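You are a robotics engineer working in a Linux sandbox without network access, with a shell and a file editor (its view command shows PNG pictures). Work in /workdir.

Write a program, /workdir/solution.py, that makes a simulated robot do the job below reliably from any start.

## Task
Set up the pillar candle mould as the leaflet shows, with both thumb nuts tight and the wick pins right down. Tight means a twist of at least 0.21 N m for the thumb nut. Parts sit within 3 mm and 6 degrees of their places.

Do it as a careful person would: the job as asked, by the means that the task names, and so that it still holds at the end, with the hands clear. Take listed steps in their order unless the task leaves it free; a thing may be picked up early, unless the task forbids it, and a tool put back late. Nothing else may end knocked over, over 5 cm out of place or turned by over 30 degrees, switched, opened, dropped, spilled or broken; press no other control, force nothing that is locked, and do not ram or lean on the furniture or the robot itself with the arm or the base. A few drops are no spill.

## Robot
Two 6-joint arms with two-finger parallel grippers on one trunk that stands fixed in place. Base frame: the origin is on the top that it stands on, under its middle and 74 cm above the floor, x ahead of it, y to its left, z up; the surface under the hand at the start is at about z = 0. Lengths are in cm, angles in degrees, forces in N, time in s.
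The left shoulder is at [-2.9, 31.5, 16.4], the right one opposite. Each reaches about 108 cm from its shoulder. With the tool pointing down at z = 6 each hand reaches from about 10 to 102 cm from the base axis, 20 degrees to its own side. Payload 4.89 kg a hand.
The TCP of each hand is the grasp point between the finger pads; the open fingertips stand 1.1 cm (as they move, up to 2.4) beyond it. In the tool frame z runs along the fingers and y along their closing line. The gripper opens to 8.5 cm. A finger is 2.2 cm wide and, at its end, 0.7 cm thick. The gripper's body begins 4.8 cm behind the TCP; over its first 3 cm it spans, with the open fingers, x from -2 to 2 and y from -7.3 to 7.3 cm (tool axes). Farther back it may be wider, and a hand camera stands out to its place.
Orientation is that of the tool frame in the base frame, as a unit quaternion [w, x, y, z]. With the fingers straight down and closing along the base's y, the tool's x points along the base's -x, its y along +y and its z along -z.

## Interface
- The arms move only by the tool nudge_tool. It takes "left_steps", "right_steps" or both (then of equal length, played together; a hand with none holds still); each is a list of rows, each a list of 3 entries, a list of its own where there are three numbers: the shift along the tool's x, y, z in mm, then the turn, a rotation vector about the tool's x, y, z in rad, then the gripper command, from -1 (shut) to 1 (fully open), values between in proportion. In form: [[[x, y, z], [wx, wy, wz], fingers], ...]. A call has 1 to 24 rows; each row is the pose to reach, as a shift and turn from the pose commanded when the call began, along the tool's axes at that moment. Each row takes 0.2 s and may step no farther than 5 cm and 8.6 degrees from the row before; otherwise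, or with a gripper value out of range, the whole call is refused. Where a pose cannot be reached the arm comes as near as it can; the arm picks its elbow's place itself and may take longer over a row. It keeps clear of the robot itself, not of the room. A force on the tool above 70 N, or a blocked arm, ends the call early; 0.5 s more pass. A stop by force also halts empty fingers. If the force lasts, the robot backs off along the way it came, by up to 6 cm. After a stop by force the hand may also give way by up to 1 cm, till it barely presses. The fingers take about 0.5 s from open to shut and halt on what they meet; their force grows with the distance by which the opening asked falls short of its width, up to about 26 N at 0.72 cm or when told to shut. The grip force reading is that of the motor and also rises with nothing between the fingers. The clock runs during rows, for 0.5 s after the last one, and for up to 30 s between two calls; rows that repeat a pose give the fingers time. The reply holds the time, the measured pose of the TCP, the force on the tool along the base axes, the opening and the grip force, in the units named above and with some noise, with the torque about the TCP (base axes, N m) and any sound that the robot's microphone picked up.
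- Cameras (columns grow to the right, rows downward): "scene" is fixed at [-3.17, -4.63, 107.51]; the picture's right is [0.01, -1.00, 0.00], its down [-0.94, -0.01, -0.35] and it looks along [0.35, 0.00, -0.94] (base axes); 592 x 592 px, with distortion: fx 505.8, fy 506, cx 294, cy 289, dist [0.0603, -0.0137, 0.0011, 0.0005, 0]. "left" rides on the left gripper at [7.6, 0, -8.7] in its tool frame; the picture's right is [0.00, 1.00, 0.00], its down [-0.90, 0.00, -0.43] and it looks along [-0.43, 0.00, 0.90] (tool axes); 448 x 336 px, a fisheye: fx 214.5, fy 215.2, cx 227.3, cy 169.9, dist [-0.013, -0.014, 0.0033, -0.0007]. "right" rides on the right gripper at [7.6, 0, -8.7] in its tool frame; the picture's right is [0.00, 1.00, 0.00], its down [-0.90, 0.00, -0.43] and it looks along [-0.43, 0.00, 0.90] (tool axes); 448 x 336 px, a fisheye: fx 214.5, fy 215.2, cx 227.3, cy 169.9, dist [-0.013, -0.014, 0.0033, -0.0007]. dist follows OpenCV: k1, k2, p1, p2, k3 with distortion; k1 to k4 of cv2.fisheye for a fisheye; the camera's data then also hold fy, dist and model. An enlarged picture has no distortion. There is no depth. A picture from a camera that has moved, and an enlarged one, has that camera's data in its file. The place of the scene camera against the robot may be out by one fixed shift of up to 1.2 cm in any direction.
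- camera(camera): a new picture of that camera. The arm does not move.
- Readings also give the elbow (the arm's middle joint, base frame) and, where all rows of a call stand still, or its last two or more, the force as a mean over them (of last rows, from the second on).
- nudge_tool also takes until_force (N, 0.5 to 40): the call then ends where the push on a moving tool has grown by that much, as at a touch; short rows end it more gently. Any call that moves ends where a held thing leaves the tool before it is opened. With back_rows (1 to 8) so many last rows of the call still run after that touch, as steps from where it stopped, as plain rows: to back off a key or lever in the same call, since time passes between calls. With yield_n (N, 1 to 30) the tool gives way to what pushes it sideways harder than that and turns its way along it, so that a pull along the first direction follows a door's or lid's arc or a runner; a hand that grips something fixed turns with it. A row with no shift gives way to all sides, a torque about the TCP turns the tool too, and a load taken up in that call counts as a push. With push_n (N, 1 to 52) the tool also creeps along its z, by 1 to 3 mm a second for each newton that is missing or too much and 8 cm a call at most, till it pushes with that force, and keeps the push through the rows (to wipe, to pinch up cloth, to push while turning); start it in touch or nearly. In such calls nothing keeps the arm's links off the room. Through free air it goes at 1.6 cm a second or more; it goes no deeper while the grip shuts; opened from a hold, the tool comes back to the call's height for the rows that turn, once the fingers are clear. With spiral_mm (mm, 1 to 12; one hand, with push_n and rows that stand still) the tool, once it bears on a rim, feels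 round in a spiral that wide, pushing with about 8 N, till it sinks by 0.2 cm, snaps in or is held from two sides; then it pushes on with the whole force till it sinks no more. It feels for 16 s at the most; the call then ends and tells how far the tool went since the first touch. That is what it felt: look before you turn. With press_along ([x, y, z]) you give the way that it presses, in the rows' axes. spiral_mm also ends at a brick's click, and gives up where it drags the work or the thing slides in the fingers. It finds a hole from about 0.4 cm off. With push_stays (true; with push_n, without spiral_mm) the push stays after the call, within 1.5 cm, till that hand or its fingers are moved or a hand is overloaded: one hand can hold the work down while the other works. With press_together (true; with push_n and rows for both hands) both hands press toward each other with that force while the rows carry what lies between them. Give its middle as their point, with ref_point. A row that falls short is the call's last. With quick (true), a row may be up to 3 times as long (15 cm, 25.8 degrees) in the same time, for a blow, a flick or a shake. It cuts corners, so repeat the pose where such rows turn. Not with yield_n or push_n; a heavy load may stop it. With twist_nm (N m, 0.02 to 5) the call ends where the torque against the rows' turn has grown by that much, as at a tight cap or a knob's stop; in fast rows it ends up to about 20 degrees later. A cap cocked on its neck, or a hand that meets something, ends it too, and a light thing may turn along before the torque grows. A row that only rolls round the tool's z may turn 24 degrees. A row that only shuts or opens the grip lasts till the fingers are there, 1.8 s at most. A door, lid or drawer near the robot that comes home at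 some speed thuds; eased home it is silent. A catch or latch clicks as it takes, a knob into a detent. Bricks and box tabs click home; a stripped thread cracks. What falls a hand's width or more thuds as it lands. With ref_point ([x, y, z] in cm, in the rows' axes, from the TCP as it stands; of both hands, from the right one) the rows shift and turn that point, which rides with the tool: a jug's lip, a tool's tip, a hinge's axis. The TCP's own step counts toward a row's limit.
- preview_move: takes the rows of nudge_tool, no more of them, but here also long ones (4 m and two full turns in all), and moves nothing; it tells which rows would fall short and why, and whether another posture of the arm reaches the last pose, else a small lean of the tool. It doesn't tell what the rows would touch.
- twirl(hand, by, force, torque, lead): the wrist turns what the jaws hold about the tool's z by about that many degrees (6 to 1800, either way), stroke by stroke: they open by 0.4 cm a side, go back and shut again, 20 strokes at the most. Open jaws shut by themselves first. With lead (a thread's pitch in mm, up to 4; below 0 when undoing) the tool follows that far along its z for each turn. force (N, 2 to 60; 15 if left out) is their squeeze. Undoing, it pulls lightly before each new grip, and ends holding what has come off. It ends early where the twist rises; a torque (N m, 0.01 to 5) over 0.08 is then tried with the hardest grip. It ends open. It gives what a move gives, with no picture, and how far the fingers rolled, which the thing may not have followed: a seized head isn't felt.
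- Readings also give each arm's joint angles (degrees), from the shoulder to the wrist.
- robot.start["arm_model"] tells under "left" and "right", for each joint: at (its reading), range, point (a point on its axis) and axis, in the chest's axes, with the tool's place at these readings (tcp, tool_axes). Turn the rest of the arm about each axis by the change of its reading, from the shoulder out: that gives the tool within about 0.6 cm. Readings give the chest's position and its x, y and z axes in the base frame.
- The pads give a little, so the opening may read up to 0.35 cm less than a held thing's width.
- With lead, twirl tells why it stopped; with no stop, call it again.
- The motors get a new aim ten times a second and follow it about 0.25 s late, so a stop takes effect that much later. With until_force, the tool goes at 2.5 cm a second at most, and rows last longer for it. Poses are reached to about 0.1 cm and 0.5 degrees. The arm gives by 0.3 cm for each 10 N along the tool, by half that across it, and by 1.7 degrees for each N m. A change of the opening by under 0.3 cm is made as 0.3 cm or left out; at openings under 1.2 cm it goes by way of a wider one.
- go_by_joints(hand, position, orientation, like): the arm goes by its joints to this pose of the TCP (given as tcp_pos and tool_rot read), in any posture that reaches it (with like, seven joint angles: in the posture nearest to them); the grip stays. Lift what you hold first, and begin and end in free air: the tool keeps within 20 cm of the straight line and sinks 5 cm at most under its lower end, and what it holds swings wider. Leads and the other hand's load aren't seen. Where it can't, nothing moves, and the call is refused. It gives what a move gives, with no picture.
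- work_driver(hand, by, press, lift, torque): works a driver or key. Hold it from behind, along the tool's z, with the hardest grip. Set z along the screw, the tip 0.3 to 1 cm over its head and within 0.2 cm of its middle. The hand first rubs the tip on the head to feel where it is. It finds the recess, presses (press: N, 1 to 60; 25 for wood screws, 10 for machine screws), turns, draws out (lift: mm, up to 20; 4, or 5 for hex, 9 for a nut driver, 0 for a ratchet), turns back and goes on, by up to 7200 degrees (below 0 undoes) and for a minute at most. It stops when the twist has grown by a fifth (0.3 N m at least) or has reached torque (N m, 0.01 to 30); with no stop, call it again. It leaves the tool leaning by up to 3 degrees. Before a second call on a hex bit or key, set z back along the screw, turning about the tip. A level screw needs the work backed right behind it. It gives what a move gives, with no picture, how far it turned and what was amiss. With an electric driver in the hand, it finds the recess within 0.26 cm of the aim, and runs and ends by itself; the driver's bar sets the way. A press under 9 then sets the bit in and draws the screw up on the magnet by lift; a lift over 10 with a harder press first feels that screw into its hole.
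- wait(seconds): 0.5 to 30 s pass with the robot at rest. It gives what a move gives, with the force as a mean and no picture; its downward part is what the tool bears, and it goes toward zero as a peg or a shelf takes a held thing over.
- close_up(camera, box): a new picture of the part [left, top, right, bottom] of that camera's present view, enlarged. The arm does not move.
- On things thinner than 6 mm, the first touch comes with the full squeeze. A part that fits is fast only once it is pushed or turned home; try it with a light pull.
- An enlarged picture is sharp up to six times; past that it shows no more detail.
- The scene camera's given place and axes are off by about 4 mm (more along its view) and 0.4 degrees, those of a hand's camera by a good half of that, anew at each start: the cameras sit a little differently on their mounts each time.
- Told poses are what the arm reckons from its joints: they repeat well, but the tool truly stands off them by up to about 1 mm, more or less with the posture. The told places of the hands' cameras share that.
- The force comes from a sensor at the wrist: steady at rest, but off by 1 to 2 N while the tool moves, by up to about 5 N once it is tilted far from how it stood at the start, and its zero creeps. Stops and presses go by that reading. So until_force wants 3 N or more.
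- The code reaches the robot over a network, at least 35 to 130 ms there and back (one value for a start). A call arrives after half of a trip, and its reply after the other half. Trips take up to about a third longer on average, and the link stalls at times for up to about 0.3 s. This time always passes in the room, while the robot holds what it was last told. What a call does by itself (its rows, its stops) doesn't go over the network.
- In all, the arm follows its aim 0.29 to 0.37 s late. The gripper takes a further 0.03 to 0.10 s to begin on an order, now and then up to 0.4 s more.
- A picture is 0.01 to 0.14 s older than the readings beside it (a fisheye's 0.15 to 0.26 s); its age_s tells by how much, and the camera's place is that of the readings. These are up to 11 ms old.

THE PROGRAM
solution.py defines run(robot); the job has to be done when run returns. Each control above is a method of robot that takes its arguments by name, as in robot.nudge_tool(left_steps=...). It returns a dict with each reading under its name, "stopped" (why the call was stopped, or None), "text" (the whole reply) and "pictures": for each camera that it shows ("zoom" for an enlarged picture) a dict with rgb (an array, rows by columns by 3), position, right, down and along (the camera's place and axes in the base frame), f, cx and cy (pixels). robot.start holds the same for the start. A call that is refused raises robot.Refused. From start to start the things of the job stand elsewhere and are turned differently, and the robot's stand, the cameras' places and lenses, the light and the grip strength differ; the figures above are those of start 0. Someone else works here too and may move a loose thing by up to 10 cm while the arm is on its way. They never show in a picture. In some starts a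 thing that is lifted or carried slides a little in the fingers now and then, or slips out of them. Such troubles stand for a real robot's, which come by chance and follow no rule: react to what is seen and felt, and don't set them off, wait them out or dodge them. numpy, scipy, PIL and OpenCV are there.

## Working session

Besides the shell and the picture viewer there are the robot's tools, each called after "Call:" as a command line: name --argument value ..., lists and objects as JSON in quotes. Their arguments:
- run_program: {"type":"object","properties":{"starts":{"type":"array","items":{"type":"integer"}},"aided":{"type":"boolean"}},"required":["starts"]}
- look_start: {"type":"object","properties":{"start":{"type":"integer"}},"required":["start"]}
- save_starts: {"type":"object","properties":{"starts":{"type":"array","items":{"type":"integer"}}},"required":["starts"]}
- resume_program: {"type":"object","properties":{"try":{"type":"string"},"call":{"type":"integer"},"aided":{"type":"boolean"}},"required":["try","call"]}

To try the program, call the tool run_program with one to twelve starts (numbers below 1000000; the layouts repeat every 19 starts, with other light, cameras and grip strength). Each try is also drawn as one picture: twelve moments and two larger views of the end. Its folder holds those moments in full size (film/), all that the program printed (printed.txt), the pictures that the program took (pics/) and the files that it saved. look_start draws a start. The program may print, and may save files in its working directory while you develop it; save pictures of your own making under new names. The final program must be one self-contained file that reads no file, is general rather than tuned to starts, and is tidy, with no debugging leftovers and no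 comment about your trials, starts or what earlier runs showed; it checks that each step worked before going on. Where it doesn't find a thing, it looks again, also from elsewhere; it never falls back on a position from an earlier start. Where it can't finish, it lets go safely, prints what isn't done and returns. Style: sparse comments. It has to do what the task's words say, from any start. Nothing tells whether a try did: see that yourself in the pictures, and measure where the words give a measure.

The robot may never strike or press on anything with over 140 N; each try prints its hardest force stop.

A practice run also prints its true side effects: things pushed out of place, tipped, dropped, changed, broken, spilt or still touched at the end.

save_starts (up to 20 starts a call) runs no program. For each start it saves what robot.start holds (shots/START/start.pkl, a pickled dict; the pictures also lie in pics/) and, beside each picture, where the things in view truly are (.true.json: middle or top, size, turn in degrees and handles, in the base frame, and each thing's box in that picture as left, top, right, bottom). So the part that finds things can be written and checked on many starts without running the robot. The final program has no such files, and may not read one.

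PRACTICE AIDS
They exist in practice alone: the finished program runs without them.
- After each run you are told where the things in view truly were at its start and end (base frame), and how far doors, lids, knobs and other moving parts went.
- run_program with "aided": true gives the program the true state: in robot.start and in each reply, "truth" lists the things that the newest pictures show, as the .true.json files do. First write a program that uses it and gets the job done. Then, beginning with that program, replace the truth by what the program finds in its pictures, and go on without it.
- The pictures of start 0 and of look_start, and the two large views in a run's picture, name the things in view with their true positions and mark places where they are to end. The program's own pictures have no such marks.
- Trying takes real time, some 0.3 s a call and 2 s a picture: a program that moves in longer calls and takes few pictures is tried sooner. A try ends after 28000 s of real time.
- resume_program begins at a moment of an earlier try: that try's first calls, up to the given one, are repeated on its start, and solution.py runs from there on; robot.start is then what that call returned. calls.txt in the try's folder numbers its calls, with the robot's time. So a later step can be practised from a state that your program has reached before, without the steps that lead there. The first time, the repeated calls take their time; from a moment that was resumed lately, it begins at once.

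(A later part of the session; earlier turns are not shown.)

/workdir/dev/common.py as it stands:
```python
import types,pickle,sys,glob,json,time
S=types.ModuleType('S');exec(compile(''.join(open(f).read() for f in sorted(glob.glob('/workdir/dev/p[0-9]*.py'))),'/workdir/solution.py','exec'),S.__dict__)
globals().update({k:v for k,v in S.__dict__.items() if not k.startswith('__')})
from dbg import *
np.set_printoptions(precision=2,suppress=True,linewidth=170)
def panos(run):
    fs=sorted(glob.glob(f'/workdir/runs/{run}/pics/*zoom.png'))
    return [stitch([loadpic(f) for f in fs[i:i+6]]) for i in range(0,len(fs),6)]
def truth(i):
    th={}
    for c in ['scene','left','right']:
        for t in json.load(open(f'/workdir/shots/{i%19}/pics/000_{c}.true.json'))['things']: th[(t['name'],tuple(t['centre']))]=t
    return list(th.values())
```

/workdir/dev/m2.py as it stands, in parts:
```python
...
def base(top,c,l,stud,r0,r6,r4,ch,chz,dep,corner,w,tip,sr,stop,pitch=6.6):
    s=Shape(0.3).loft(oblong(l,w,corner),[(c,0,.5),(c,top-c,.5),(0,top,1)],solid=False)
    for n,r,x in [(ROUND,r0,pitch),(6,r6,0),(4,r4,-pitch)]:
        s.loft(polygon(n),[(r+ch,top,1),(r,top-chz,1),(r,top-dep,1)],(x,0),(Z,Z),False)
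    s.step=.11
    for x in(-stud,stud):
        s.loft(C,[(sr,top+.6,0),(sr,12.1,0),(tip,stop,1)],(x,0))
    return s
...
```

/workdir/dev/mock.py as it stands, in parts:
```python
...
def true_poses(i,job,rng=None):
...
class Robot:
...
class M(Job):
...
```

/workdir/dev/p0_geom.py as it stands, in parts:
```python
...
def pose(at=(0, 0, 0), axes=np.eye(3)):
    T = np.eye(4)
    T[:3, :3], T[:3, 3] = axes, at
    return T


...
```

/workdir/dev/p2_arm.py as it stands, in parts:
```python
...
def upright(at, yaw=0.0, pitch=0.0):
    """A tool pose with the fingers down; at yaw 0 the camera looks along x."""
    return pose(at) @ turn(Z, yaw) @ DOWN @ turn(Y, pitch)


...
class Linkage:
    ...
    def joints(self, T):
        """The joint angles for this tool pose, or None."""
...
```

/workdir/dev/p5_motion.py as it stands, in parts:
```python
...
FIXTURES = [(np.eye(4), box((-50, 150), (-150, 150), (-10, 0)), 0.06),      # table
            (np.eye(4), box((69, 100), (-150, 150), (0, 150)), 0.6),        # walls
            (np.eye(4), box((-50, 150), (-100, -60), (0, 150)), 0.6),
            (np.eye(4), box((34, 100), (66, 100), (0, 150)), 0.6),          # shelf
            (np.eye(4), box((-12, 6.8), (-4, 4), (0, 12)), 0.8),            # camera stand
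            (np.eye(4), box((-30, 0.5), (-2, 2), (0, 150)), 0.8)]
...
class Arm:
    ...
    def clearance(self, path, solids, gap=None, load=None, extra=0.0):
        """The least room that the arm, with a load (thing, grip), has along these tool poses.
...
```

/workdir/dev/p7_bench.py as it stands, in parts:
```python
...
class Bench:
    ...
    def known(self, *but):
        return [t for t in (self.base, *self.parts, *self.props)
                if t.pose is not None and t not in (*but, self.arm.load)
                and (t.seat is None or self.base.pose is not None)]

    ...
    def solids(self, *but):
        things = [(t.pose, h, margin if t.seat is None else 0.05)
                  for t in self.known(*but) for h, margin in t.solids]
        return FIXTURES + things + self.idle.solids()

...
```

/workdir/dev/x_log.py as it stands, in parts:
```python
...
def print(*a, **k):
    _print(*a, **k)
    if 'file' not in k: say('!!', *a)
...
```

```bash
cd /workdir/dev; cat > t6.py <<'EOF'
from mock import *
J=[]
for i in range(19):
    r=Robot(i);j=r.job=M(r);P=true_poses(i,j)
    for t in (j.base,*j.props):t.pose=P[t]
    J.append(j)
print([(int(j.base.pose[0,3]),int(j.base.pose[1,3])) for j in J])
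res=[]
for at in product((30,36,42,48,54),(34,40,46,52),(36,46)):
    T=upright(at);w=[];ok=True
    for j in J:
        j.arm=j.left;q=j.left.linkage.joints(T)
        if q is None or j.left.clearance([T],FIXTURES+[(t.pose,h,m) for t in j.known() for h,m in t.solids],8.5)<0.5:ok=False;break
        j.left.tool,j.left.q=T,q;j.arm=j.right;S=j.left.solids()
        t=max(j.nuts,key=lambda t:(j.base.pose@j.goals[t][0])[1,3]-.3*(j.base.pose@j.goals[t][0])[0,3]);P=j.base.pose@j.goals[t][0]
        w.append(j.right.clearance([upright(P[:3,3]+[0,0,z],y) for y in (0,60,-60) for z in (2,12)],S,4))
    if ok:res.append((min(w),sorted(w)[1],at,q[:2]))
for x in sorted(res,key=lambda x:-x[0])[:8]:print(x)
EOF
python3 t6.py
```

```text
[(33, -1), (29, 0), (32, -9), (25, -1), (35, -3), (28, 0), (34, 16), (25, 0), (26, -7), (24, 0), (30, 2), (32, -2), (35, 1), (33, -1), (31, -4), (37, -4), (25, 1), (29, -3), (34, 4)]
(np.float64(-0.00561546257678569), np.float64(2.660285484099212), (54, 34, 36), array([-6.52, -3.23]))
(np.float64(-0.00561546257678569), np.float64(2.660285484099212), (54, 34, 46), array([-6.52, -1.02]))
(np.float64(-0.029459941696415637), np.float64(2.6401854840992116), (48, 34, 36), array([ -7.48, -11.59]))
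(np.float64(-0.029459941696415637), np.float64(2.6401854840992116), (48, 34, 46), array([-7.48, -9.16]))
(np.float64(-0.11018145023037818), np.float64(2.6158604840992115), (42, 34, 36), array([ -8.78, -20.16]))
(np.float64(-0.11018145023037818), np.float64(2.6158604840992115), (42, 34, 46), array([ -8.78, -17.18]))
(np.float64(-0.29455645023037835), np.float64(2.5867404840992116), (36, 34, 36), array([-10.64, -29.03]))
(np.float64(-0.29455645023037835), np.float64(2.5867404840992116), (36, 34, 46), array([-10.64, -25.16]))
```

```bash
cd /workdir; ls dev; wc -l dev/p*.py; cat dev/build.sh
```

```text
build.sh
common.py
d1.py
d2.py
d3.py
d4.py
d5.py
d6.py
d7.py
d8.py
dbg.py
l.py
l2.py
lg.py
m1.py
m2.py
m3.py
m4.py
mkp.py
mock.py
p0_geom.py
p1_shapes.py
p2_arm.py
p3_vision.py
p4_parts.py
p5_motion.py
p6_find.py
p7_bench.py
p8_job.py
runmock.sh
sub.py
t1.py
t2.py
t3.py
t4.py
t5.py
t6.py
vs.py
why.py
x1.py
x2.py
x3.py
x4.py
x4a.py
x5.py
x6.py
x_aid.py
x_core.py
x_log.py
   73 dev/p0_geom.py
  119 dev/p1_shapes.py
   92 dev/p2_arm.py
  191 dev/p3_vision.py
  153 dev/p4_parts.py
  186 dev/p5_motion.py
  142 dev/p6_find.py
  245 dev/p7_bench.py
  444 dev/p8_job.py
 1645 total
#!/bin/bash
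# build.sh [extra files...]
cd /workdir/dev; cat p[0-9]*.py "$@" > ../solution.py; python3 -m py_compile ../solution.py
```

```bash
cd /workdir; cat dev/p0*.py dev/p1*.py dev/p2*.py
```

```text
from functools import cached_property, lru_cache
from itertools import islice, product, takewhile

import cv2
import numpy as np
from scipy.spatial import ConvexHull
from scipy.spatial.transform import Rotation

# Lengths are in cm, angles in degrees, poses are 4 x 4 matrices.

X, Y, Z = np.eye(3)
inv = np.linalg.inv
norm = np.linalg.norm


def unit(v):
    v = np.asarray(v, float)
    return v / (norm(v, axis=-1, keepdims=True) + 1e-12)


def pose(at=(0, 0, 0), axes=np.eye(3)):
    T = np.eye(4)
    T[:3, :3], T[:3, 3] = axes, at
    return T


def shift(x=0.0, y=0.0, z=0.0):
    return pose((x, y, z))


def turn(axis, degrees):
    return pose(axes=cv2.Rodrigues(unit(axis) * np.radians(degrees))[0])


def twist(d):
    """The pose made of a shift d[:3] and a rotation vector d[3:]."""
    return pose(d[:3], cv2.Rodrigues(np.array(d[3:], float))[0])


def untwist(T):
    return np.r_[T[:3, 3], Rotation.from_matrix(T[:3, :3]).as_rotvec()]


def apply(T, points):
    return points @ T[:3, :3].T + T[:3, 3]


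def angle(a, b):
    return np.degrees(np.arccos(np.clip(np.dot(unit(a), unit(b)), -1, 1)))


def apart(A, B):
    """Distance and angle between two poses."""
    d = untwist(inv(A) @ B)
    return norm(d[:3]), np.degrees(norm(d[3:]))


def heading(T):
    return np.degrees(np.arctan2(T[1, 0], T[0, 0]))


def about(T, motion):
    """T after a motion given in base axes about T's own origin."""
    return pose(T[:3, 3] + motion[:3, 3], motion[:3, :3] @ T[:3, :3])


def align(a, b):
    """The smallest turn that takes direction a to direction b."""
    axis = np.cross(a, b)
    if norm(axis) < 1e-9:
        axis = np.cross(a, (0.6, 0.48, 0.64))
    return turn(axis, angle(a, b))


# ---------------------------------------------------------------- shapes

ROUND = 36
SMOOTH, CREASE, HOLLOW = range(3)


def polygon(sides):
    """Outline by half width, with flats facing along y."""
    a = (np.arange(sides) + 0.5) * 2 * np.pi / sides + np.pi / 2
    return lambda r: np.c_[np.cos(a), np.sin(a)] * r / np.cos(np.pi / sides)


def oblong(length, width, corner):
    """Outline of a rounded rectangle by its outward offset."""
    a = np.radians((np.arange(4)[:, None] * 90 + np.linspace(0, 90, 4)).ravel())
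    signs = np.repeat([[1, 1], [-1, 1], [-1, -1], [1, -1]], 4, axis=0)
    centres = signs * [length / 2 - corner, width / 2 - corner]
    return lambda r: centres + np.c_[np.cos(a), np.sin(a)] * (corner + r)


class Hull:
    """A convex solid."""

    def __init__(self, points):
        self.points = np.asarray(points, float)
        planes = np.unique(ConvexHull(self.points).equations.round(5), axis=0)
        self.normals, self.offsets = planes[:, :3], planes[:, 3]
        low, high = self.points.min(0), self.points.max(0)
        self.centre, self.half = (low + high) / 2, (high - low) / 2

    def distance(self, points):
        return (points @ self.normals.T + self.offsets).max(axis=-1)

    def at_least(self, points):
        """The distance to the box round it."""
        return norm(np.maximum(np.abs(points - self.centre) - self.half, 0), axis=-1)

    def hides(self, points, eye, grow):
        a = points @ self.normals.T + self.offsets - grow
        b = eye @ self.normals.T + self.offsets - grow
        t = a / np.where(np.abs(a - b) < 1e-9, 1e-9, a - b)
        enter = np.where(a > b, t, 0).max(axis=1).clip(0, None)
        leave = np.where(a < b, t, 1).min(axis=1).clip(None, 1)
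        return enter < leave


def box(x, y, z):
    return Hull([(a, b, c) for a in x for b in y for c in z])


class Shape:
    """Samples along the edges of a thing, and convex solids that fill it."""

    def __init__(self, step):
        self.step = step
        self.rows = np.zeros((0, 14))
        self.hulls = []

    def edge(self, a, b, face1, face2, sort, weight):
        n = max(1, round(norm(b - a) / self.step))
        points = a + (np.arange(n)[:, None] + 0.5) / n * (b - a)
        share = min(1.0, norm(b - a) / n / self.step)
        rest = np.r_[unit(b - a), face1, face2, sort, weight * share]
        self.rows = np.vstack([self.rows, np.c_[points, np.tile(rest, (n, 1))]])

    def loft(self, outline, profile, at=(0, 0), ends=(-Z, Z), solid=True, sides=1.0):
        """Sweep a profile of (radius, height, weight of that edge) round an outline."""
        rings = [np.c_[outline(r) + at, np.full(len(outline(r)), z)] for r, z, _ in profile]
        along = np.roll(rings[0], -1, axis=0) - rings[0]
        faces = [unit(np.cross(along, b - a)) for a, b in zip(rings, rings[1:])]
        caps = [np.tile(e, (len(along), 1)) for e in ends]
        beside = [caps[0], *faces, caps[1]]
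        count = len(along)
        for i, ring in enumerate(rings):
            for k in range(count if profile[i][2] else 0):
                a, b = beside[i][k], beside[i + 1][k]
                sort = HOLLOW if np.cross(a, b) @ along[k] > 1e-6 else CREASE
                self.edge(ring[k], ring[(k + 1) % count], a, b, sort, profile[i][2])
        for i, face in enumerate(faces):
            upright = abs(face[0, 2]) < 0.3 and profile[i + 1][1] - profile[i][1] > 0.3
            for k in range(count if upright and sides else 0):
                self.edge(rings[i][k], rings[i + 1][k], face[k - 1], face[k],
                          CREASE if count <= 6 else SMOOTH, sides)
        if solid:
            self.hulls.append(Hull(np.vstack(rings)))
        return self

    def hole(self, outline, radius, height, at=(0, 0), up=1, weight=1.0):
        return self.loft(outline, [(radius, height, weight)], at, (up * Z, up * Z), solid=False)

    def plus(self, other, T):
        """This shape together with another one at pose T."""
        both, rows = Shape(self.step), other.rows.copy()
        rows[:, :12] = (rows[:, :12].reshape(-1, 3) @ T[:3, :3].T).reshape(-1, 12)
        rows[:, :3] += T[:3, 3]
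        both.rows = np.vstack([self.rows, rows])
        both.hulls = self.hulls + [Hull(apply(T, h.points)) for h in other.hulls]
        return both

    @cached_property
    def sparse(self):
        """A few of the samples."""
        rows = self.rows[np.random.default_rng(0).permutation(len(self.rows))]
        smooth = rows[:, 12] == SMOOTH
        share = min(1, 200 / (~smooth).sum())
        return np.vstack([part[:int(share * len(part))] for part in (rows[smooth], rows[~smooth])])

    def seen(self, eye, rows=None):
        """The edge samples that an eye at this place (in the shape's frame) sees."""
        rows = self.rows if rows is None else rows
        to_eye = eye - rows[:, :3]
        front1 = (rows[:, 6:9] * to_eye).sum(1) > 0
        front2 = (rows[:, 9:12] * to_eye).sum(1) > 0
        shows = [front1 != front2, front1 | front2, front1 & front2]
        rows = rows[np.choose(rows[:, 12].astype(int), shows)]
        for hull in self.hulls:
            rows = rows[~hull.hides(rows[:, :3], eye, -0.02)]
        return rows

# ---------------------------------------------------------------- arms

DOWN = pose(axes=np.diag([-1.0, 1.0, -1.0]))
UPPER_ARM, FOREARM, WRIST_OFFSET, WRIST, HAND = 42.5, 39.2, 13.4, 10.0, 24.2
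OPEN = 8.5


def upright(at, yaw=0.0, pitch=0.0):
    """A tool pose with the fingers down; at yaw 0 the camera looks along x."""
    return pose(at) @ turn(Z, yaw) @ DOWN @ turn(Y, pitch)


def tip(gap):
    """How far the fingertips stand beyond the TCP."""
    return np.sqrt(5.7 ** 2 - (gap / 2 - 0.6) ** 2) - 3.28


@lru_cache(maxsize=None)
def hand(gap):
    """Boxes round the hand in the tool frame; the camera's come last."""
    t, h = tip(gap), gap / 2
    fingers = [box((-x, x), (s * y0, s * y1), z) for s in (-1, 1) for x, y0, y1, z in [
        (1.1, h, h + 0.7, (t - 3.8, t)),
        (0.8, h + 0.7, h + 1.3, (t - 3.8, t - 0.65)),
        (1.4, h + 0.2, h + 3.3, (t - 5.8, t - 3.8)),
        (1.9, h + 0.2, 5.3 + h / 2, (-4.8, -3.0))]]
    return fingers + [box((-2, 2), (-7.3, 7.3), (-10, -4.8)),
                      box((-3.8, 3.8), (-3.8, 3.8), (-17, -10)),
                      box((-5.3, -3), (-2, 2), (-12, -8.2)),
                      box((3, 8), (-1.3, 1.3), (-14, -11)),
                      box((6.4, 9.9), (-1.5, 1.5), (-11.8, -8.4))]


class Linkage:
    """Kinematics of one arm in its elbow-up, wrist-down posture."""

    def __init__(self, start, side):
        model = start["arm_model"][side]
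        self.shoulder = np.add(model["point"][0], start["chest position"])
        self.sign = 1 if side == "left" else -1
        self.limits = np.delete(model["range"], 2, axis=0) + [4, -4]

    def frame(self, j1):
        a = np.radians(-self.sign * j1)
        return np.array([np.cos(a), np.sin(a), 0]), np.array([-np.sin(a), np.cos(a), 0])

    def joints(self, T):
        """The joint angles for this tool pose, or None."""
        z = T[:3, 2]
        w = T[:3, 3] - HAND * z - self.shoulder
        if np.hypot(w[0], w[1]) < WRIST_OFFSET + 3:
            return None
        along = np.sqrt(w[0] ** 2 + w[1] ** 2 - WRIST_OFFSET ** 2)
        j1 = -np.degrees(self.sign * np.arctan2(w[1], w[0]) + np.arctan2(WRIST_OFFSET, along))
        e, n = self.frame(j1)
        if abs(z @ n) > 0.93:
            return None
        axis = unit(np.cross(z, n))
        a, b = along - WRIST * (axis @ e), w[2] - WRIST * axis[2]
        bend = (a * a + b * b - UPPER_ARM ** 2 - FOREARM ** 2) / (2 * UPPER_ARM * FOREARM)
        if abs(bend) > 0.97:
            return None
        j3 = np.arccos(bend)
        j2 = np.arctan2(a, b) - np.arctan2(FOREARM * np.sin(j3), UPPER_ARM + FOREARM * bend)
        j4 = j2 + j3 - np.arctan2(-axis[2], axis @ e)
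        j5 = np.pi / 2 + self.sign * np.arcsin(z @ n)
        j6 = np.arctan2(self.sign * np.cross(axis, T[:3, 0]) @ z, -axis @ T[:3, 0])
        q = np.r_[j1, np.degrees([j2, j3, j4, j5, j6])]
        return q if ((q > self.limits[:, 0]) & (q < self.limits[:, 1])).all() else None

    def chain(self, q):
        """The tool pose, and the links as (start, end, radius), at these joint angles."""
        e, n = self.frame(q[0])
        side = -self.sign * n
        j2, j23, a, j5, j6 = np.radians([q[1], q[1] + q[2], q[1] + q[2] - q[3], q[4] - 90, q[5]])
        elbow = self.shoulder + UPPER_ARM * (np.sin(j2) * e + np.cos(j2) * Z)
        wrist = elbow + FOREARM * (np.sin(j23) * e + np.cos(j23) * Z)
        axis = np.cos(a) * e - np.sin(a) * Z
        centre = wrist + WRIST_OFFSET * side + WRIST * axis
        z = np.cos(j5) * np.cross(n, axis) + self.sign * np.sin(j5) * n
        x = -np.cos(j6) * axis + self.sign * np.sin(j6) * np.cross(z, axis)
        links = [(self.shoulder * [1, 1, 0], self.shoulder, 7.0),
                 (self.shoulder, self.shoulder + 14 * side, 8.6),
                 (self.shoulder + 13.8 * side, elbow + 13.8 * side, 6.0),
                 (elbow + 16 * side, elbow, 6.5),
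                 (elbow, wrist, 5.0),
                 (wrist - 2 * side, wrist + 15 * side, 4.8),
                 (centre - 12 * axis, centre, 4.8),
                 (centre - 2 * z, centre + 7 * z, 4.5)]
        return pose(centre + HAND * z, np.c_[x, np.cross(z, x), z]), links
```

```bash
cd /workdir; cat dev/p3*.py dev/p4*.py
```

```text
# ---------------------------------------------------------------- pictures

class View:
    """A picture, its camera, and the solids (pose, hull) known to block its sight."""

    def __init__(self, picture, mount, blinds=()):
        self.picture, self.mount, self.blinds = picture, mount, list(blinds)
        axes = np.c_[picture["right"], picture["down"], picture["along"]]
        self.told = pose(picture["position"], Rotation.from_matrix(axes).as_matrix())
        self.rgb = np.asarray(picture["rgb"])
        self.f = picture["f"]
        self.tone = np.log(cv2.GaussianBlur(self.rgb.astype(np.float32), (0, 0), 0.8) + 25)

    @property
    def camera(self):
        return self.told @ self.mount

    def lens(self, q):
        return lens(self.picture, q)

    def project(self, points):
        return self.lens(apply(inv(self.camera), points))

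    def inside(self, uv, margin=4):
        h, w = self.rgb.shape[:2]
        return ((uv > margin) & (uv < [w - 1 - margin, h - 1 - margin])).all(axis=-1)

    def clear(self, points, blinds=()):
        """Which of these points are in the picture with nothing known in front."""
        ok = self.inside(self.project(points))
        for T, hull in [*self.blinds, *blinds]:
            if ok.any():
                back = inv(T)
                ok[ok] = ~hull.hides(apply(back, points[ok]), apply(back, self.camera[:3, 3]), 0.04)
        return ok

    def edges(self, uv, normal, reach, keep=6):
        """Offsets and strengths of the best edges along each normal."""
        s = np.arange(-reach - 2, reach + 3, dtype=np.float32)
        lines = []
        for side in (-2.0, 0.0, 2.0):
            at = uv + side * normal[:, ::-1] * [1, -1]
            grid = (at[:, None] + s[None, :, None] * normal[:, None]).astype(np.float32)
            lines.append(cv2.remap(self.tone, grid, None, cv2.INTER_LINEAR,
                                   borderMode=cv2.BORDER_REPLICATE))
        mean = sum(lines) / 3
        g = norm(mean[:, 2:] - mean[:, :-2], axis=2) / 2
        cross = norm(lines[2] - lines[0], axis=2)[:, 2:-2] / 4
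        a, b, c = g[:, :-2], g[:, 1:-1], g[:, 2:]
        sharp = np.clip(b - 1.5 * cross, 0, None)
        strength = np.where((b > a) & (b >= c), sharp ** 2 / (sharp ** 2 + EDGE ** 2), 0)
        offset = s[2:-2] + np.clip(0.5 * (a - c) / (a - 2 * b + c - 1e-9), -0.5, 0.5)
        best = np.argsort(-strength, axis=1)[:, :keep]
        return np.take_along_axis(offset, best, 1), np.take_along_axis(strength, best, 1)


EDGE = 0.025


def lens(picture, q):
    """Pixels of points given in the camera's frame."""
    if picture.get("model") == "fisheye":
        r = np.hypot(q[..., 0], q[..., 1]) + 1e-9
        t = np.arctan2(r, q[..., 2]).clip(0, 1.5)
        k = picture["dist"]
        scale = t * (1 + k[0] * t ** 2 + k[1] * t ** 4 + k[2] * t ** 6 + k[3] * t ** 8) / r
    else:
        scale = 1 / np.maximum(q[..., 2], 1e-3)
    focal = [picture["f"], picture.get("fy", picture["f"])]
    return q[..., :2] * scale[..., None] * focal + [picture["cx"], picture["cy"]]


def stitch(tiles, f=520.0):
    """One wide picture from enlarged ones that were taken from the same place."""
    spans = np.array([[-t["cx"], -t["cy"], t["rgb"].shape[1] - t["cx"], t["rgb"].shape[0] - t["cy"]]
                      for t in tiles]) / np.array([[t["f"]] for t in tiles])
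    low, high = spans[:, :2].min(0).clip(-1.15), spans[:, 2:].max(0).clip(None, 1.15)
    size = tuple(int(n) for n in (high - low) * f)
    cx, cy = -low * f
    total, cover = np.zeros((size[1], size[0], 3), np.float32), np.zeros(size[::-1], np.float32)
    for t in tiles:
        k = f / t["f"]
        M = np.array([[k, 0, cx - k * t["cx"]], [0, k, cy - k * t["cy"]]])
        ramps = [np.minimum(np.arange(n), np.arange(n)[::-1]).clip(0, 40) for n in t["rgb"].shape[:2]]
        weight = cv2.warpAffine(np.outer(*ramps).astype(np.float32), M, size)
        total += weight[..., None] * cv2.warpAffine(np.asarray(t["rgb"], np.float32), M, size,
                                                    borderMode=cv2.BORDER_REPLICATE)
        cover += weight
    rgb = (total / (cover[..., None] + 1e-6)).round().astype(np.uint8)
    return dict(tiles[len(tiles) // 2], rgb=rgb, f=f, cx=cx, cy=cy, valid=cover > 0)


def trace(shape, T, view, reach, blinds=()):
    """Look for the edges of a shape at pose T: per sample, how its pixel moves across the edge
    with the shape's pose and with the camera's mount, and the edges that lie near."""
    camera = view.camera
    rows = shape.seen(apply(inv(T), camera[:3, 3]))
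    rows = rows[view.clear(apply(T, rows[:, :3]), blinds)]
    if len(rows) < 4:
        return None
    world = apply(T, rows[:, :3])
    q = apply(inv(camera), world)
    uv = view.lens(q)
    slope = np.stack([(view.lens(q + 0.01 * e) - uv) / 0.01 for e in (X, Y, Z)], axis=2)
    tangent = np.einsum("nij,nj->ni", slope, rows[:, 3:6] @ (camera[:3, :3].T @ T[:3, :3]).T)
    scale = view.f / norm(q, axis=1)
    normal = unit(tangent[:, ::-1] * [1, -1])
    pull = np.einsum("ni,nij->nj", normal, slope)
    outward = pull @ camera[:3, :3].T
    pixels = int(np.clip(reach * np.median(scale), 3, 45))
    offset, strength = view.edges(uv, normal, pixels)
    return dict(rows=rows, uv=uv, normal=normal, offset=offset, strength=strength, pixels=pixels,
                weight=rows[:, 13] * np.minimum(1, norm(tangent, axis=1) / scale),
                by_pose=np.c_[outward, np.cross(world - T[:3, 3], outward)],
                by_mount=-np.c_[pull, np.cross(q, pull)])


def agreement(miss, strength, width=1.2):
    return (strength * np.exp(-0.5 * (miss / width) ** 2)).max(axis=-1)


def settle(J, traces, spread, moved, chains=24):
    """The step that best lays the samples on edges, under a prior of this spread.
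    Several chains start from different guesses, as parallel edges give false optima."""
    offset, strength, weight = stack(traces, "offset", "strength", "weight")
    width, lean = np.mean([t["pixels"] for t in traces]), moved / spread
    J = (J * spread).astype(np.float32)
    offset, strength = offset.astype(np.float32), strength.astype(np.float32)
    d = np.random.default_rng(0).normal(size=(chains, len(spread))) * width / 1.5
    d /= np.maximum(np.sqrt((J ** 2).mean(0)), width / 1.5) * np.sqrt(len(spread) / 3)
    d[:2] = 0
    first = np.full(chains, max(1.5, width / 4))
    first[0] = max(1.5, width / 2)
    trust = 60 / max(weight.sum(), 60)
    for k in np.linspace(1, 0, 12):
        sigma = (first ** k * 0.9 ** (1 - k)).astype(np.float32)[:, None, None]
        miss = offset - (d.astype(np.float32) @ J.T)[:, :, None]
        near = strength * np.exp(-0.5 * (miss / sigma) ** 2)
        near /= near.sum(2, keepdims=True) + 0.1
        w = near.sum(2) * weight * trust / sigma[:, 0] ** 2
        b = ((near * offset).sum(2) * weight * trust / sigma[:, 0] ** 2) @ J - lean
        A = (w[:, None] * J.T) @ J + np.eye(len(spread))
        d = np.linalg.solve(A, b[:, :, None])[:, :, 0]
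    gain = agreement(offset - (d @ J.T)[:, :, None], strength) @ weight * trust
    return d[np.argmax(gain - 0.25 * ((d + lean) ** 2).sum(1))] * spread


def stack(traces, *keys):
    return [np.concatenate([t[k] for t in traces]) for k in keys]


def fit(shape, T, views, spread, reaches=(0.6, 0.25, 0.1), blinds=(), axes=np.eye(3), pivot=None):
    """Fit a shape's pose to the edges in these views. spread is the doubt of the guess T: three
    shifts along the given axes and three turns about them at the pivot. Gives the pose and a score."""
    spread = np.maximum(np.r_[spread[:3], np.radians(spread[3:])], 1e-5)
    frame, moved = np.kron(np.eye(2), axes), np.zeros(6)
    if pivot is not None:
        frame[:3, 3:] = np.cross(axes.T, T[:3, 3] - pivot).T
    for reach in reaches:
        traces = [t for t in (trace(shape, T, v, reach, blinds) for v in views) if t]
        if not traces:
            return T, 0.0
        d = settle(stack(traces, "by_pose")[0] @ frame, traces, spread, moved)
        T, moved = about(T, twist(frame @ d)), moved + d
    return T, score(shape, T, views, blinds)


def fit_mount(shape, T, views, blinds):
    """Fit a shape that stands on the table together with the mount that these views share."""
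    spread = np.r_[0.5, 0.5, 0.03, np.radians([0.1, 0.1, 1.5]), 0.3, 0.3, 0.3, np.radians([0.3] * 3)]
    mount, moved = views[0].mount, np.zeros(12)
    for reach in (0.8, 0.5, 0.25, 0.1, 0.1):
        traces = [t for t in (trace(shape, T, v, reach, blinds) for v in views) if t]
        if not traces:
            break
        d = settle(np.hstack(stack(traces, "by_pose", "by_mount")), traces, spread, moved)
        T, mount, moved = about(T, twist(d[:6])), mount @ twist(d[6:]), moved + d
        for view in views:
            view.mount = mount
    return T, mount, min(score(shape, T, [v], blinds) for v in views)


def score(shape, T, views, blinds=(), slack=0.0):
    """The share of the shape's visible edges that the pictures bear out.
    Each picture may be off by slack pixels."""
    traces = [t for t in (trace(shape, T, v, 0, blinds) for v in views) if t]
    shifts = np.unique(slack * np.mgrid[-1:1.1:0.5, -1:1.1:0.5].reshape(2, -1).T, axis=0)
    borne = [max(agreement(t["offset"] - (t["normal"] @ s)[:, None], t["strength"]) @ t["weight"] for s in shifts)
             for t in traces]
    return float(sum(borne) / (sum(t["weight"].sum() for t in traces) + 3))


# ---------------------------------------------------------------- the things

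CIRCLE = polygon(ROUND)
MOULDS = [("round", ROUND, 2.5, 6.6), ("hexagonal", 6, 2.3, 0.0), ("square", 4, 2.2, -6.6)]
COLOURS = {"round": (214, 15, 0.42, False), "hexagonal": (25, 8, 0.52, False), "square": (127, 28, 0.27, False)}
STUDS = (-11.6, 11.6)
BOARD, PLATE, RECESS, FLANGE, TUBE, BAR, NUT, PIN, STUD = 1.4, 1.6, 0.4, 0.5, 8.5, 0.8, 1.6, 11.2, 12.4
SHANK = 9.43    # the length of a pin under its head
RIM = PLATE - RECESS + FLANGE + TUBE


class Thing:
    """A thing of known shape. Its origin is the middle of its foot, and z its upright axis."""

    def __init__(self, name, shape, fold, margin=0.25, more=(), width=None, low=None, flips=False,
                 tilts=(), floors=(0, BOARD), colour=None, flat=False, distant=None):
        self.name, self.shape, self.fold, self.flips = name, shape, fold, flips
        self.distant = distant or shape     # how it looks from afar
        self.solids = [(h, margin) for h in shape.hulls] + list(more)      # with the room to leave
        self.bounds = Hull(np.vstack([h.points for h, _ in self.solids]))
        self.width = width      # across the grip
        self.low = low          # the height on it that the fingertips come down to
        self.tilts = tilts      # how it may lie when it doesn't stand
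        self.floors = floors    # heights that it may rest on
        self.colour = colour    # hue, its tolerance, least saturation, whether it glares
        self.flat = flat        # other things may lie on it
        self.twins = [turn(Z, 360 * k / fold) for k in range(fold)]
        if flips:
            self.twins += [shift(z=2 * self.bounds.centre[2]) @ turn(Y, 180) @ S for S in self.twins]
        self.pose = None
        self.last = None        # where it was when it went missing
        self.seat = None        # its pose on the base, once it is there
        self.refuted = []       # poses that a closer look didn't bear out

    @property
    def middle(self):
        return apply(self.pose, self.bounds.centre)

    @property
    def kind(self):
        return self.name.split()[-1]

    @property
    def corners(self):
        return self.bounds.centre + self.bounds.half * list(product((-1, 1), repeat=3))

    def lose(self, refuted=False):
        self.refuted += [self.pose] * refuted
        self.last, self.pose, self.seat = self.middle, None, None

    def resting(self, T, floor):
        """T lowered or raised till the thing touches this height."""
        return shift(z=floor - apply(T, self.bounds.points)[:, 2].min()) @ T

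    def level(self, T):
        """T put exactly flat if it is nearly so, else None."""
        axes = [Z, -Z]
        if 90 in self.tilts and self.kind != "nut":
            axes += [T[2, :3] * [1, 1, 0]] if self.fold == ROUND else [S[:3, 1] for S in self.twins]
        up = min(axes, key=lambda a: angle(a, T[2, :3]))
        if np.radians(angle(up, T[2, :3])) * 2 * self.bounds.half.max() > 0.65:
            return None
        centre = pose(self.bounds.centre)
        T = about(T @ centre, align(T[:3, :3] @ up, Z)) @ inv(centre)
        floors = [self.resting(T, floor) for floor in self.floors]
        return next((P for P in floors if abs(P[2, 3] - T[2, 3]) < 0.45), T)

    def twin(self, T, like):
        """Of the poses that look the same as T, the one that is turned most like the other."""
        return max((T @ S for S in self.twins), key=lambda P: np.trace(P[:3, :3].T @ like[:3, :3]))

    def alike(self, A, B, distance, degrees):
        """Whether two poses of it are the same within these bounds."""
        off = norm(apply(A, self.bounds.centre) - apply(B, self.bounds.centre))
        return off < distance and apart(self.twin(A, B), B)[1] < degrees + 5 * (self.fold == ROUND)


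def make_base():
    outline = oblong(26.86, 8.88, 0.7)
    shape = Shape(0.3).loft(outline, [(0.07, 0, 0.5), (0.07, PLATE - 0.07, 0.5), (0, PLATE, 1)])
    plate = shape.hulls.pop()
    for _, sides, r, x in MOULDS:
        profile = [(r + 0.145, PLATE, 1), (r + 0.045, PLATE - 0.1, 1), (r + 0.045, PLATE - RECESS, 1)]
        shape.loft(polygon(sides), profile, (x, 0), (Z, Z), solid=False)
    for x in STUDS:
        shape.loft(CIRCLE, [(0.28, PLATE + 0.6, 0), (0.28, STUD - 0.3, 0), (0.2, STUD, 1)], (x, 0))
    return Thing("mould base", shape, 1, 0.3, [(plate, 0.05)], floors=[0], flat=True)


def make_seal(name, sides, r):
    outline = polygon(sides)
    shape = Shape(0.15).loft(outline, [(r, 0, 0.5), (r, 0.42, 1)])
    shape.loft(outline, [(r - 0.24, 0.42, 0.5), (r - 0.24, 1.44, 1), (r - 0.44, 1.76, 1)], ends=(Z, Z))
    shape.hole(CIRCLE, 0.7, 1.76)
    return Thing(name + " seal", shape, sides, width=2 * r - 0.48, low=0.53,
                 tilts=(24, 180), colour=COLOURS[name])


def make_tube(name, sides, r):
    outline = polygon(sides)
    near, far = [Shape(0.21).loft(outline, [(r + blur, 0, 1), (r + blur, TUBE, 1)], sides=0.5)
                 .hole(outline, r - 0.17 - blur, TUBE).hole(outline, r - 0.17 - blur, 0, up=-1)
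                 for blur in (0, 0.06)]
    return Thing(name + " tube", near, sides, width=2 * r, low=5.4, flips=True, tilts=[90], distant=far)


def make_bar():
    shape = Shape(0.2).loft(oblong(25.6, 2.0, 0.4), [(0, 0, 0.7), (0, BAR - 0.08, 0.7), (-0.08, BAR, 1)])
    for x, wide, narrow in [(x, 0.5, 0.36) for x in STUDS] + [(m[3], 0.34, 0.2) for m in MOULDS]:
        shape.loft(CIRCLE, [(wide, BAR, 3), (narrow, BAR - 0.14, 0)], (x, 0), (Z, Z), solid=False)
    return Thing("clamp bar", shape, 2, 0.1, width=2.0, low=0.12, flips=True,
                 tilts=[90], floors=(0, BOARD, 2.6))


def make_nut():
    shape = Shape(0.1).loft(CIRCLE, [(0.8, 0, 0.5), (0.8, 0.55, 0)], sides=0)
    shape.loft(polygon(12), [(1.355, 0.55, 1), (1.355, NUT - 0.08, 1), (1.275, NUT, 1)])
    return Thing("thumb nut", shape.hole(CIRCLE, 0.375, NUT), 12, width=2.71, low=0.45,
                 tilts=(45, 90, 180), colour=(46, 11, 0.42, True))


def make_pin():
    shape = Shape(0.1).loft(CIRCLE, [(0.15, 0, 4), (0.15, SHANK, 0)], sides=0.5)
    shape.loft(CIRCLE, [(0.7, SHANK, 1), (0.7, 10.97, 1), (0.51, PIN, 1)])
    return Thing("wick pin", shape, ROUND, width=1.4, low=9.75,
                 tilts=[87], floors=(0, 1.5), colour=(1, 11, 0.42, False))


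def make_board():
    return Shape(1.0).loft(oblong(28, 24, 1.2), [(0, 0, 0.5), (0, BOARD, 1)])


def make_tube_board():
    return Thing("tube board", make_board(), 2, 0.06, floors=[0], flat=True)


def make_clamp_board():
    shape = make_board().loft(oblong(17.6, 3, 0.1), [(0, BOARD, 0), (0, 4.9, 1)], (1.9, -7.45), sides=0)
    blocks = [(box((x - 0.6, x + 0.6), (5.4, 10.6), (0, 2.55)), 0.06) for x in (-9, 9)]
    return Thing("clamp board", shape, 1, 0.1, blocks, floors=[0], flat=True)


def make_leaflet():
    shape = Shape(1.0).loft(lambda x: np.array([[x, -21], [9.65, -21], [9.65, 21], [x, 21]]),
                            [(-9.65, 0, 1), (4.3, 26.5, 1)])
    return Thing("leaflet", shape, 1, 0.6, floors=[0])


def make_basket():
    shape = Shape(1.0).loft(oblong(22, 29, 1.5), [(0, 0, 0.5), (0, 9, 1)])
    return Thing("basket", shape, 2, 0.45, [(box((-8.5, 8.5), (-12, 12), (9, 13.5)), 0.45)], floors=[0])
```

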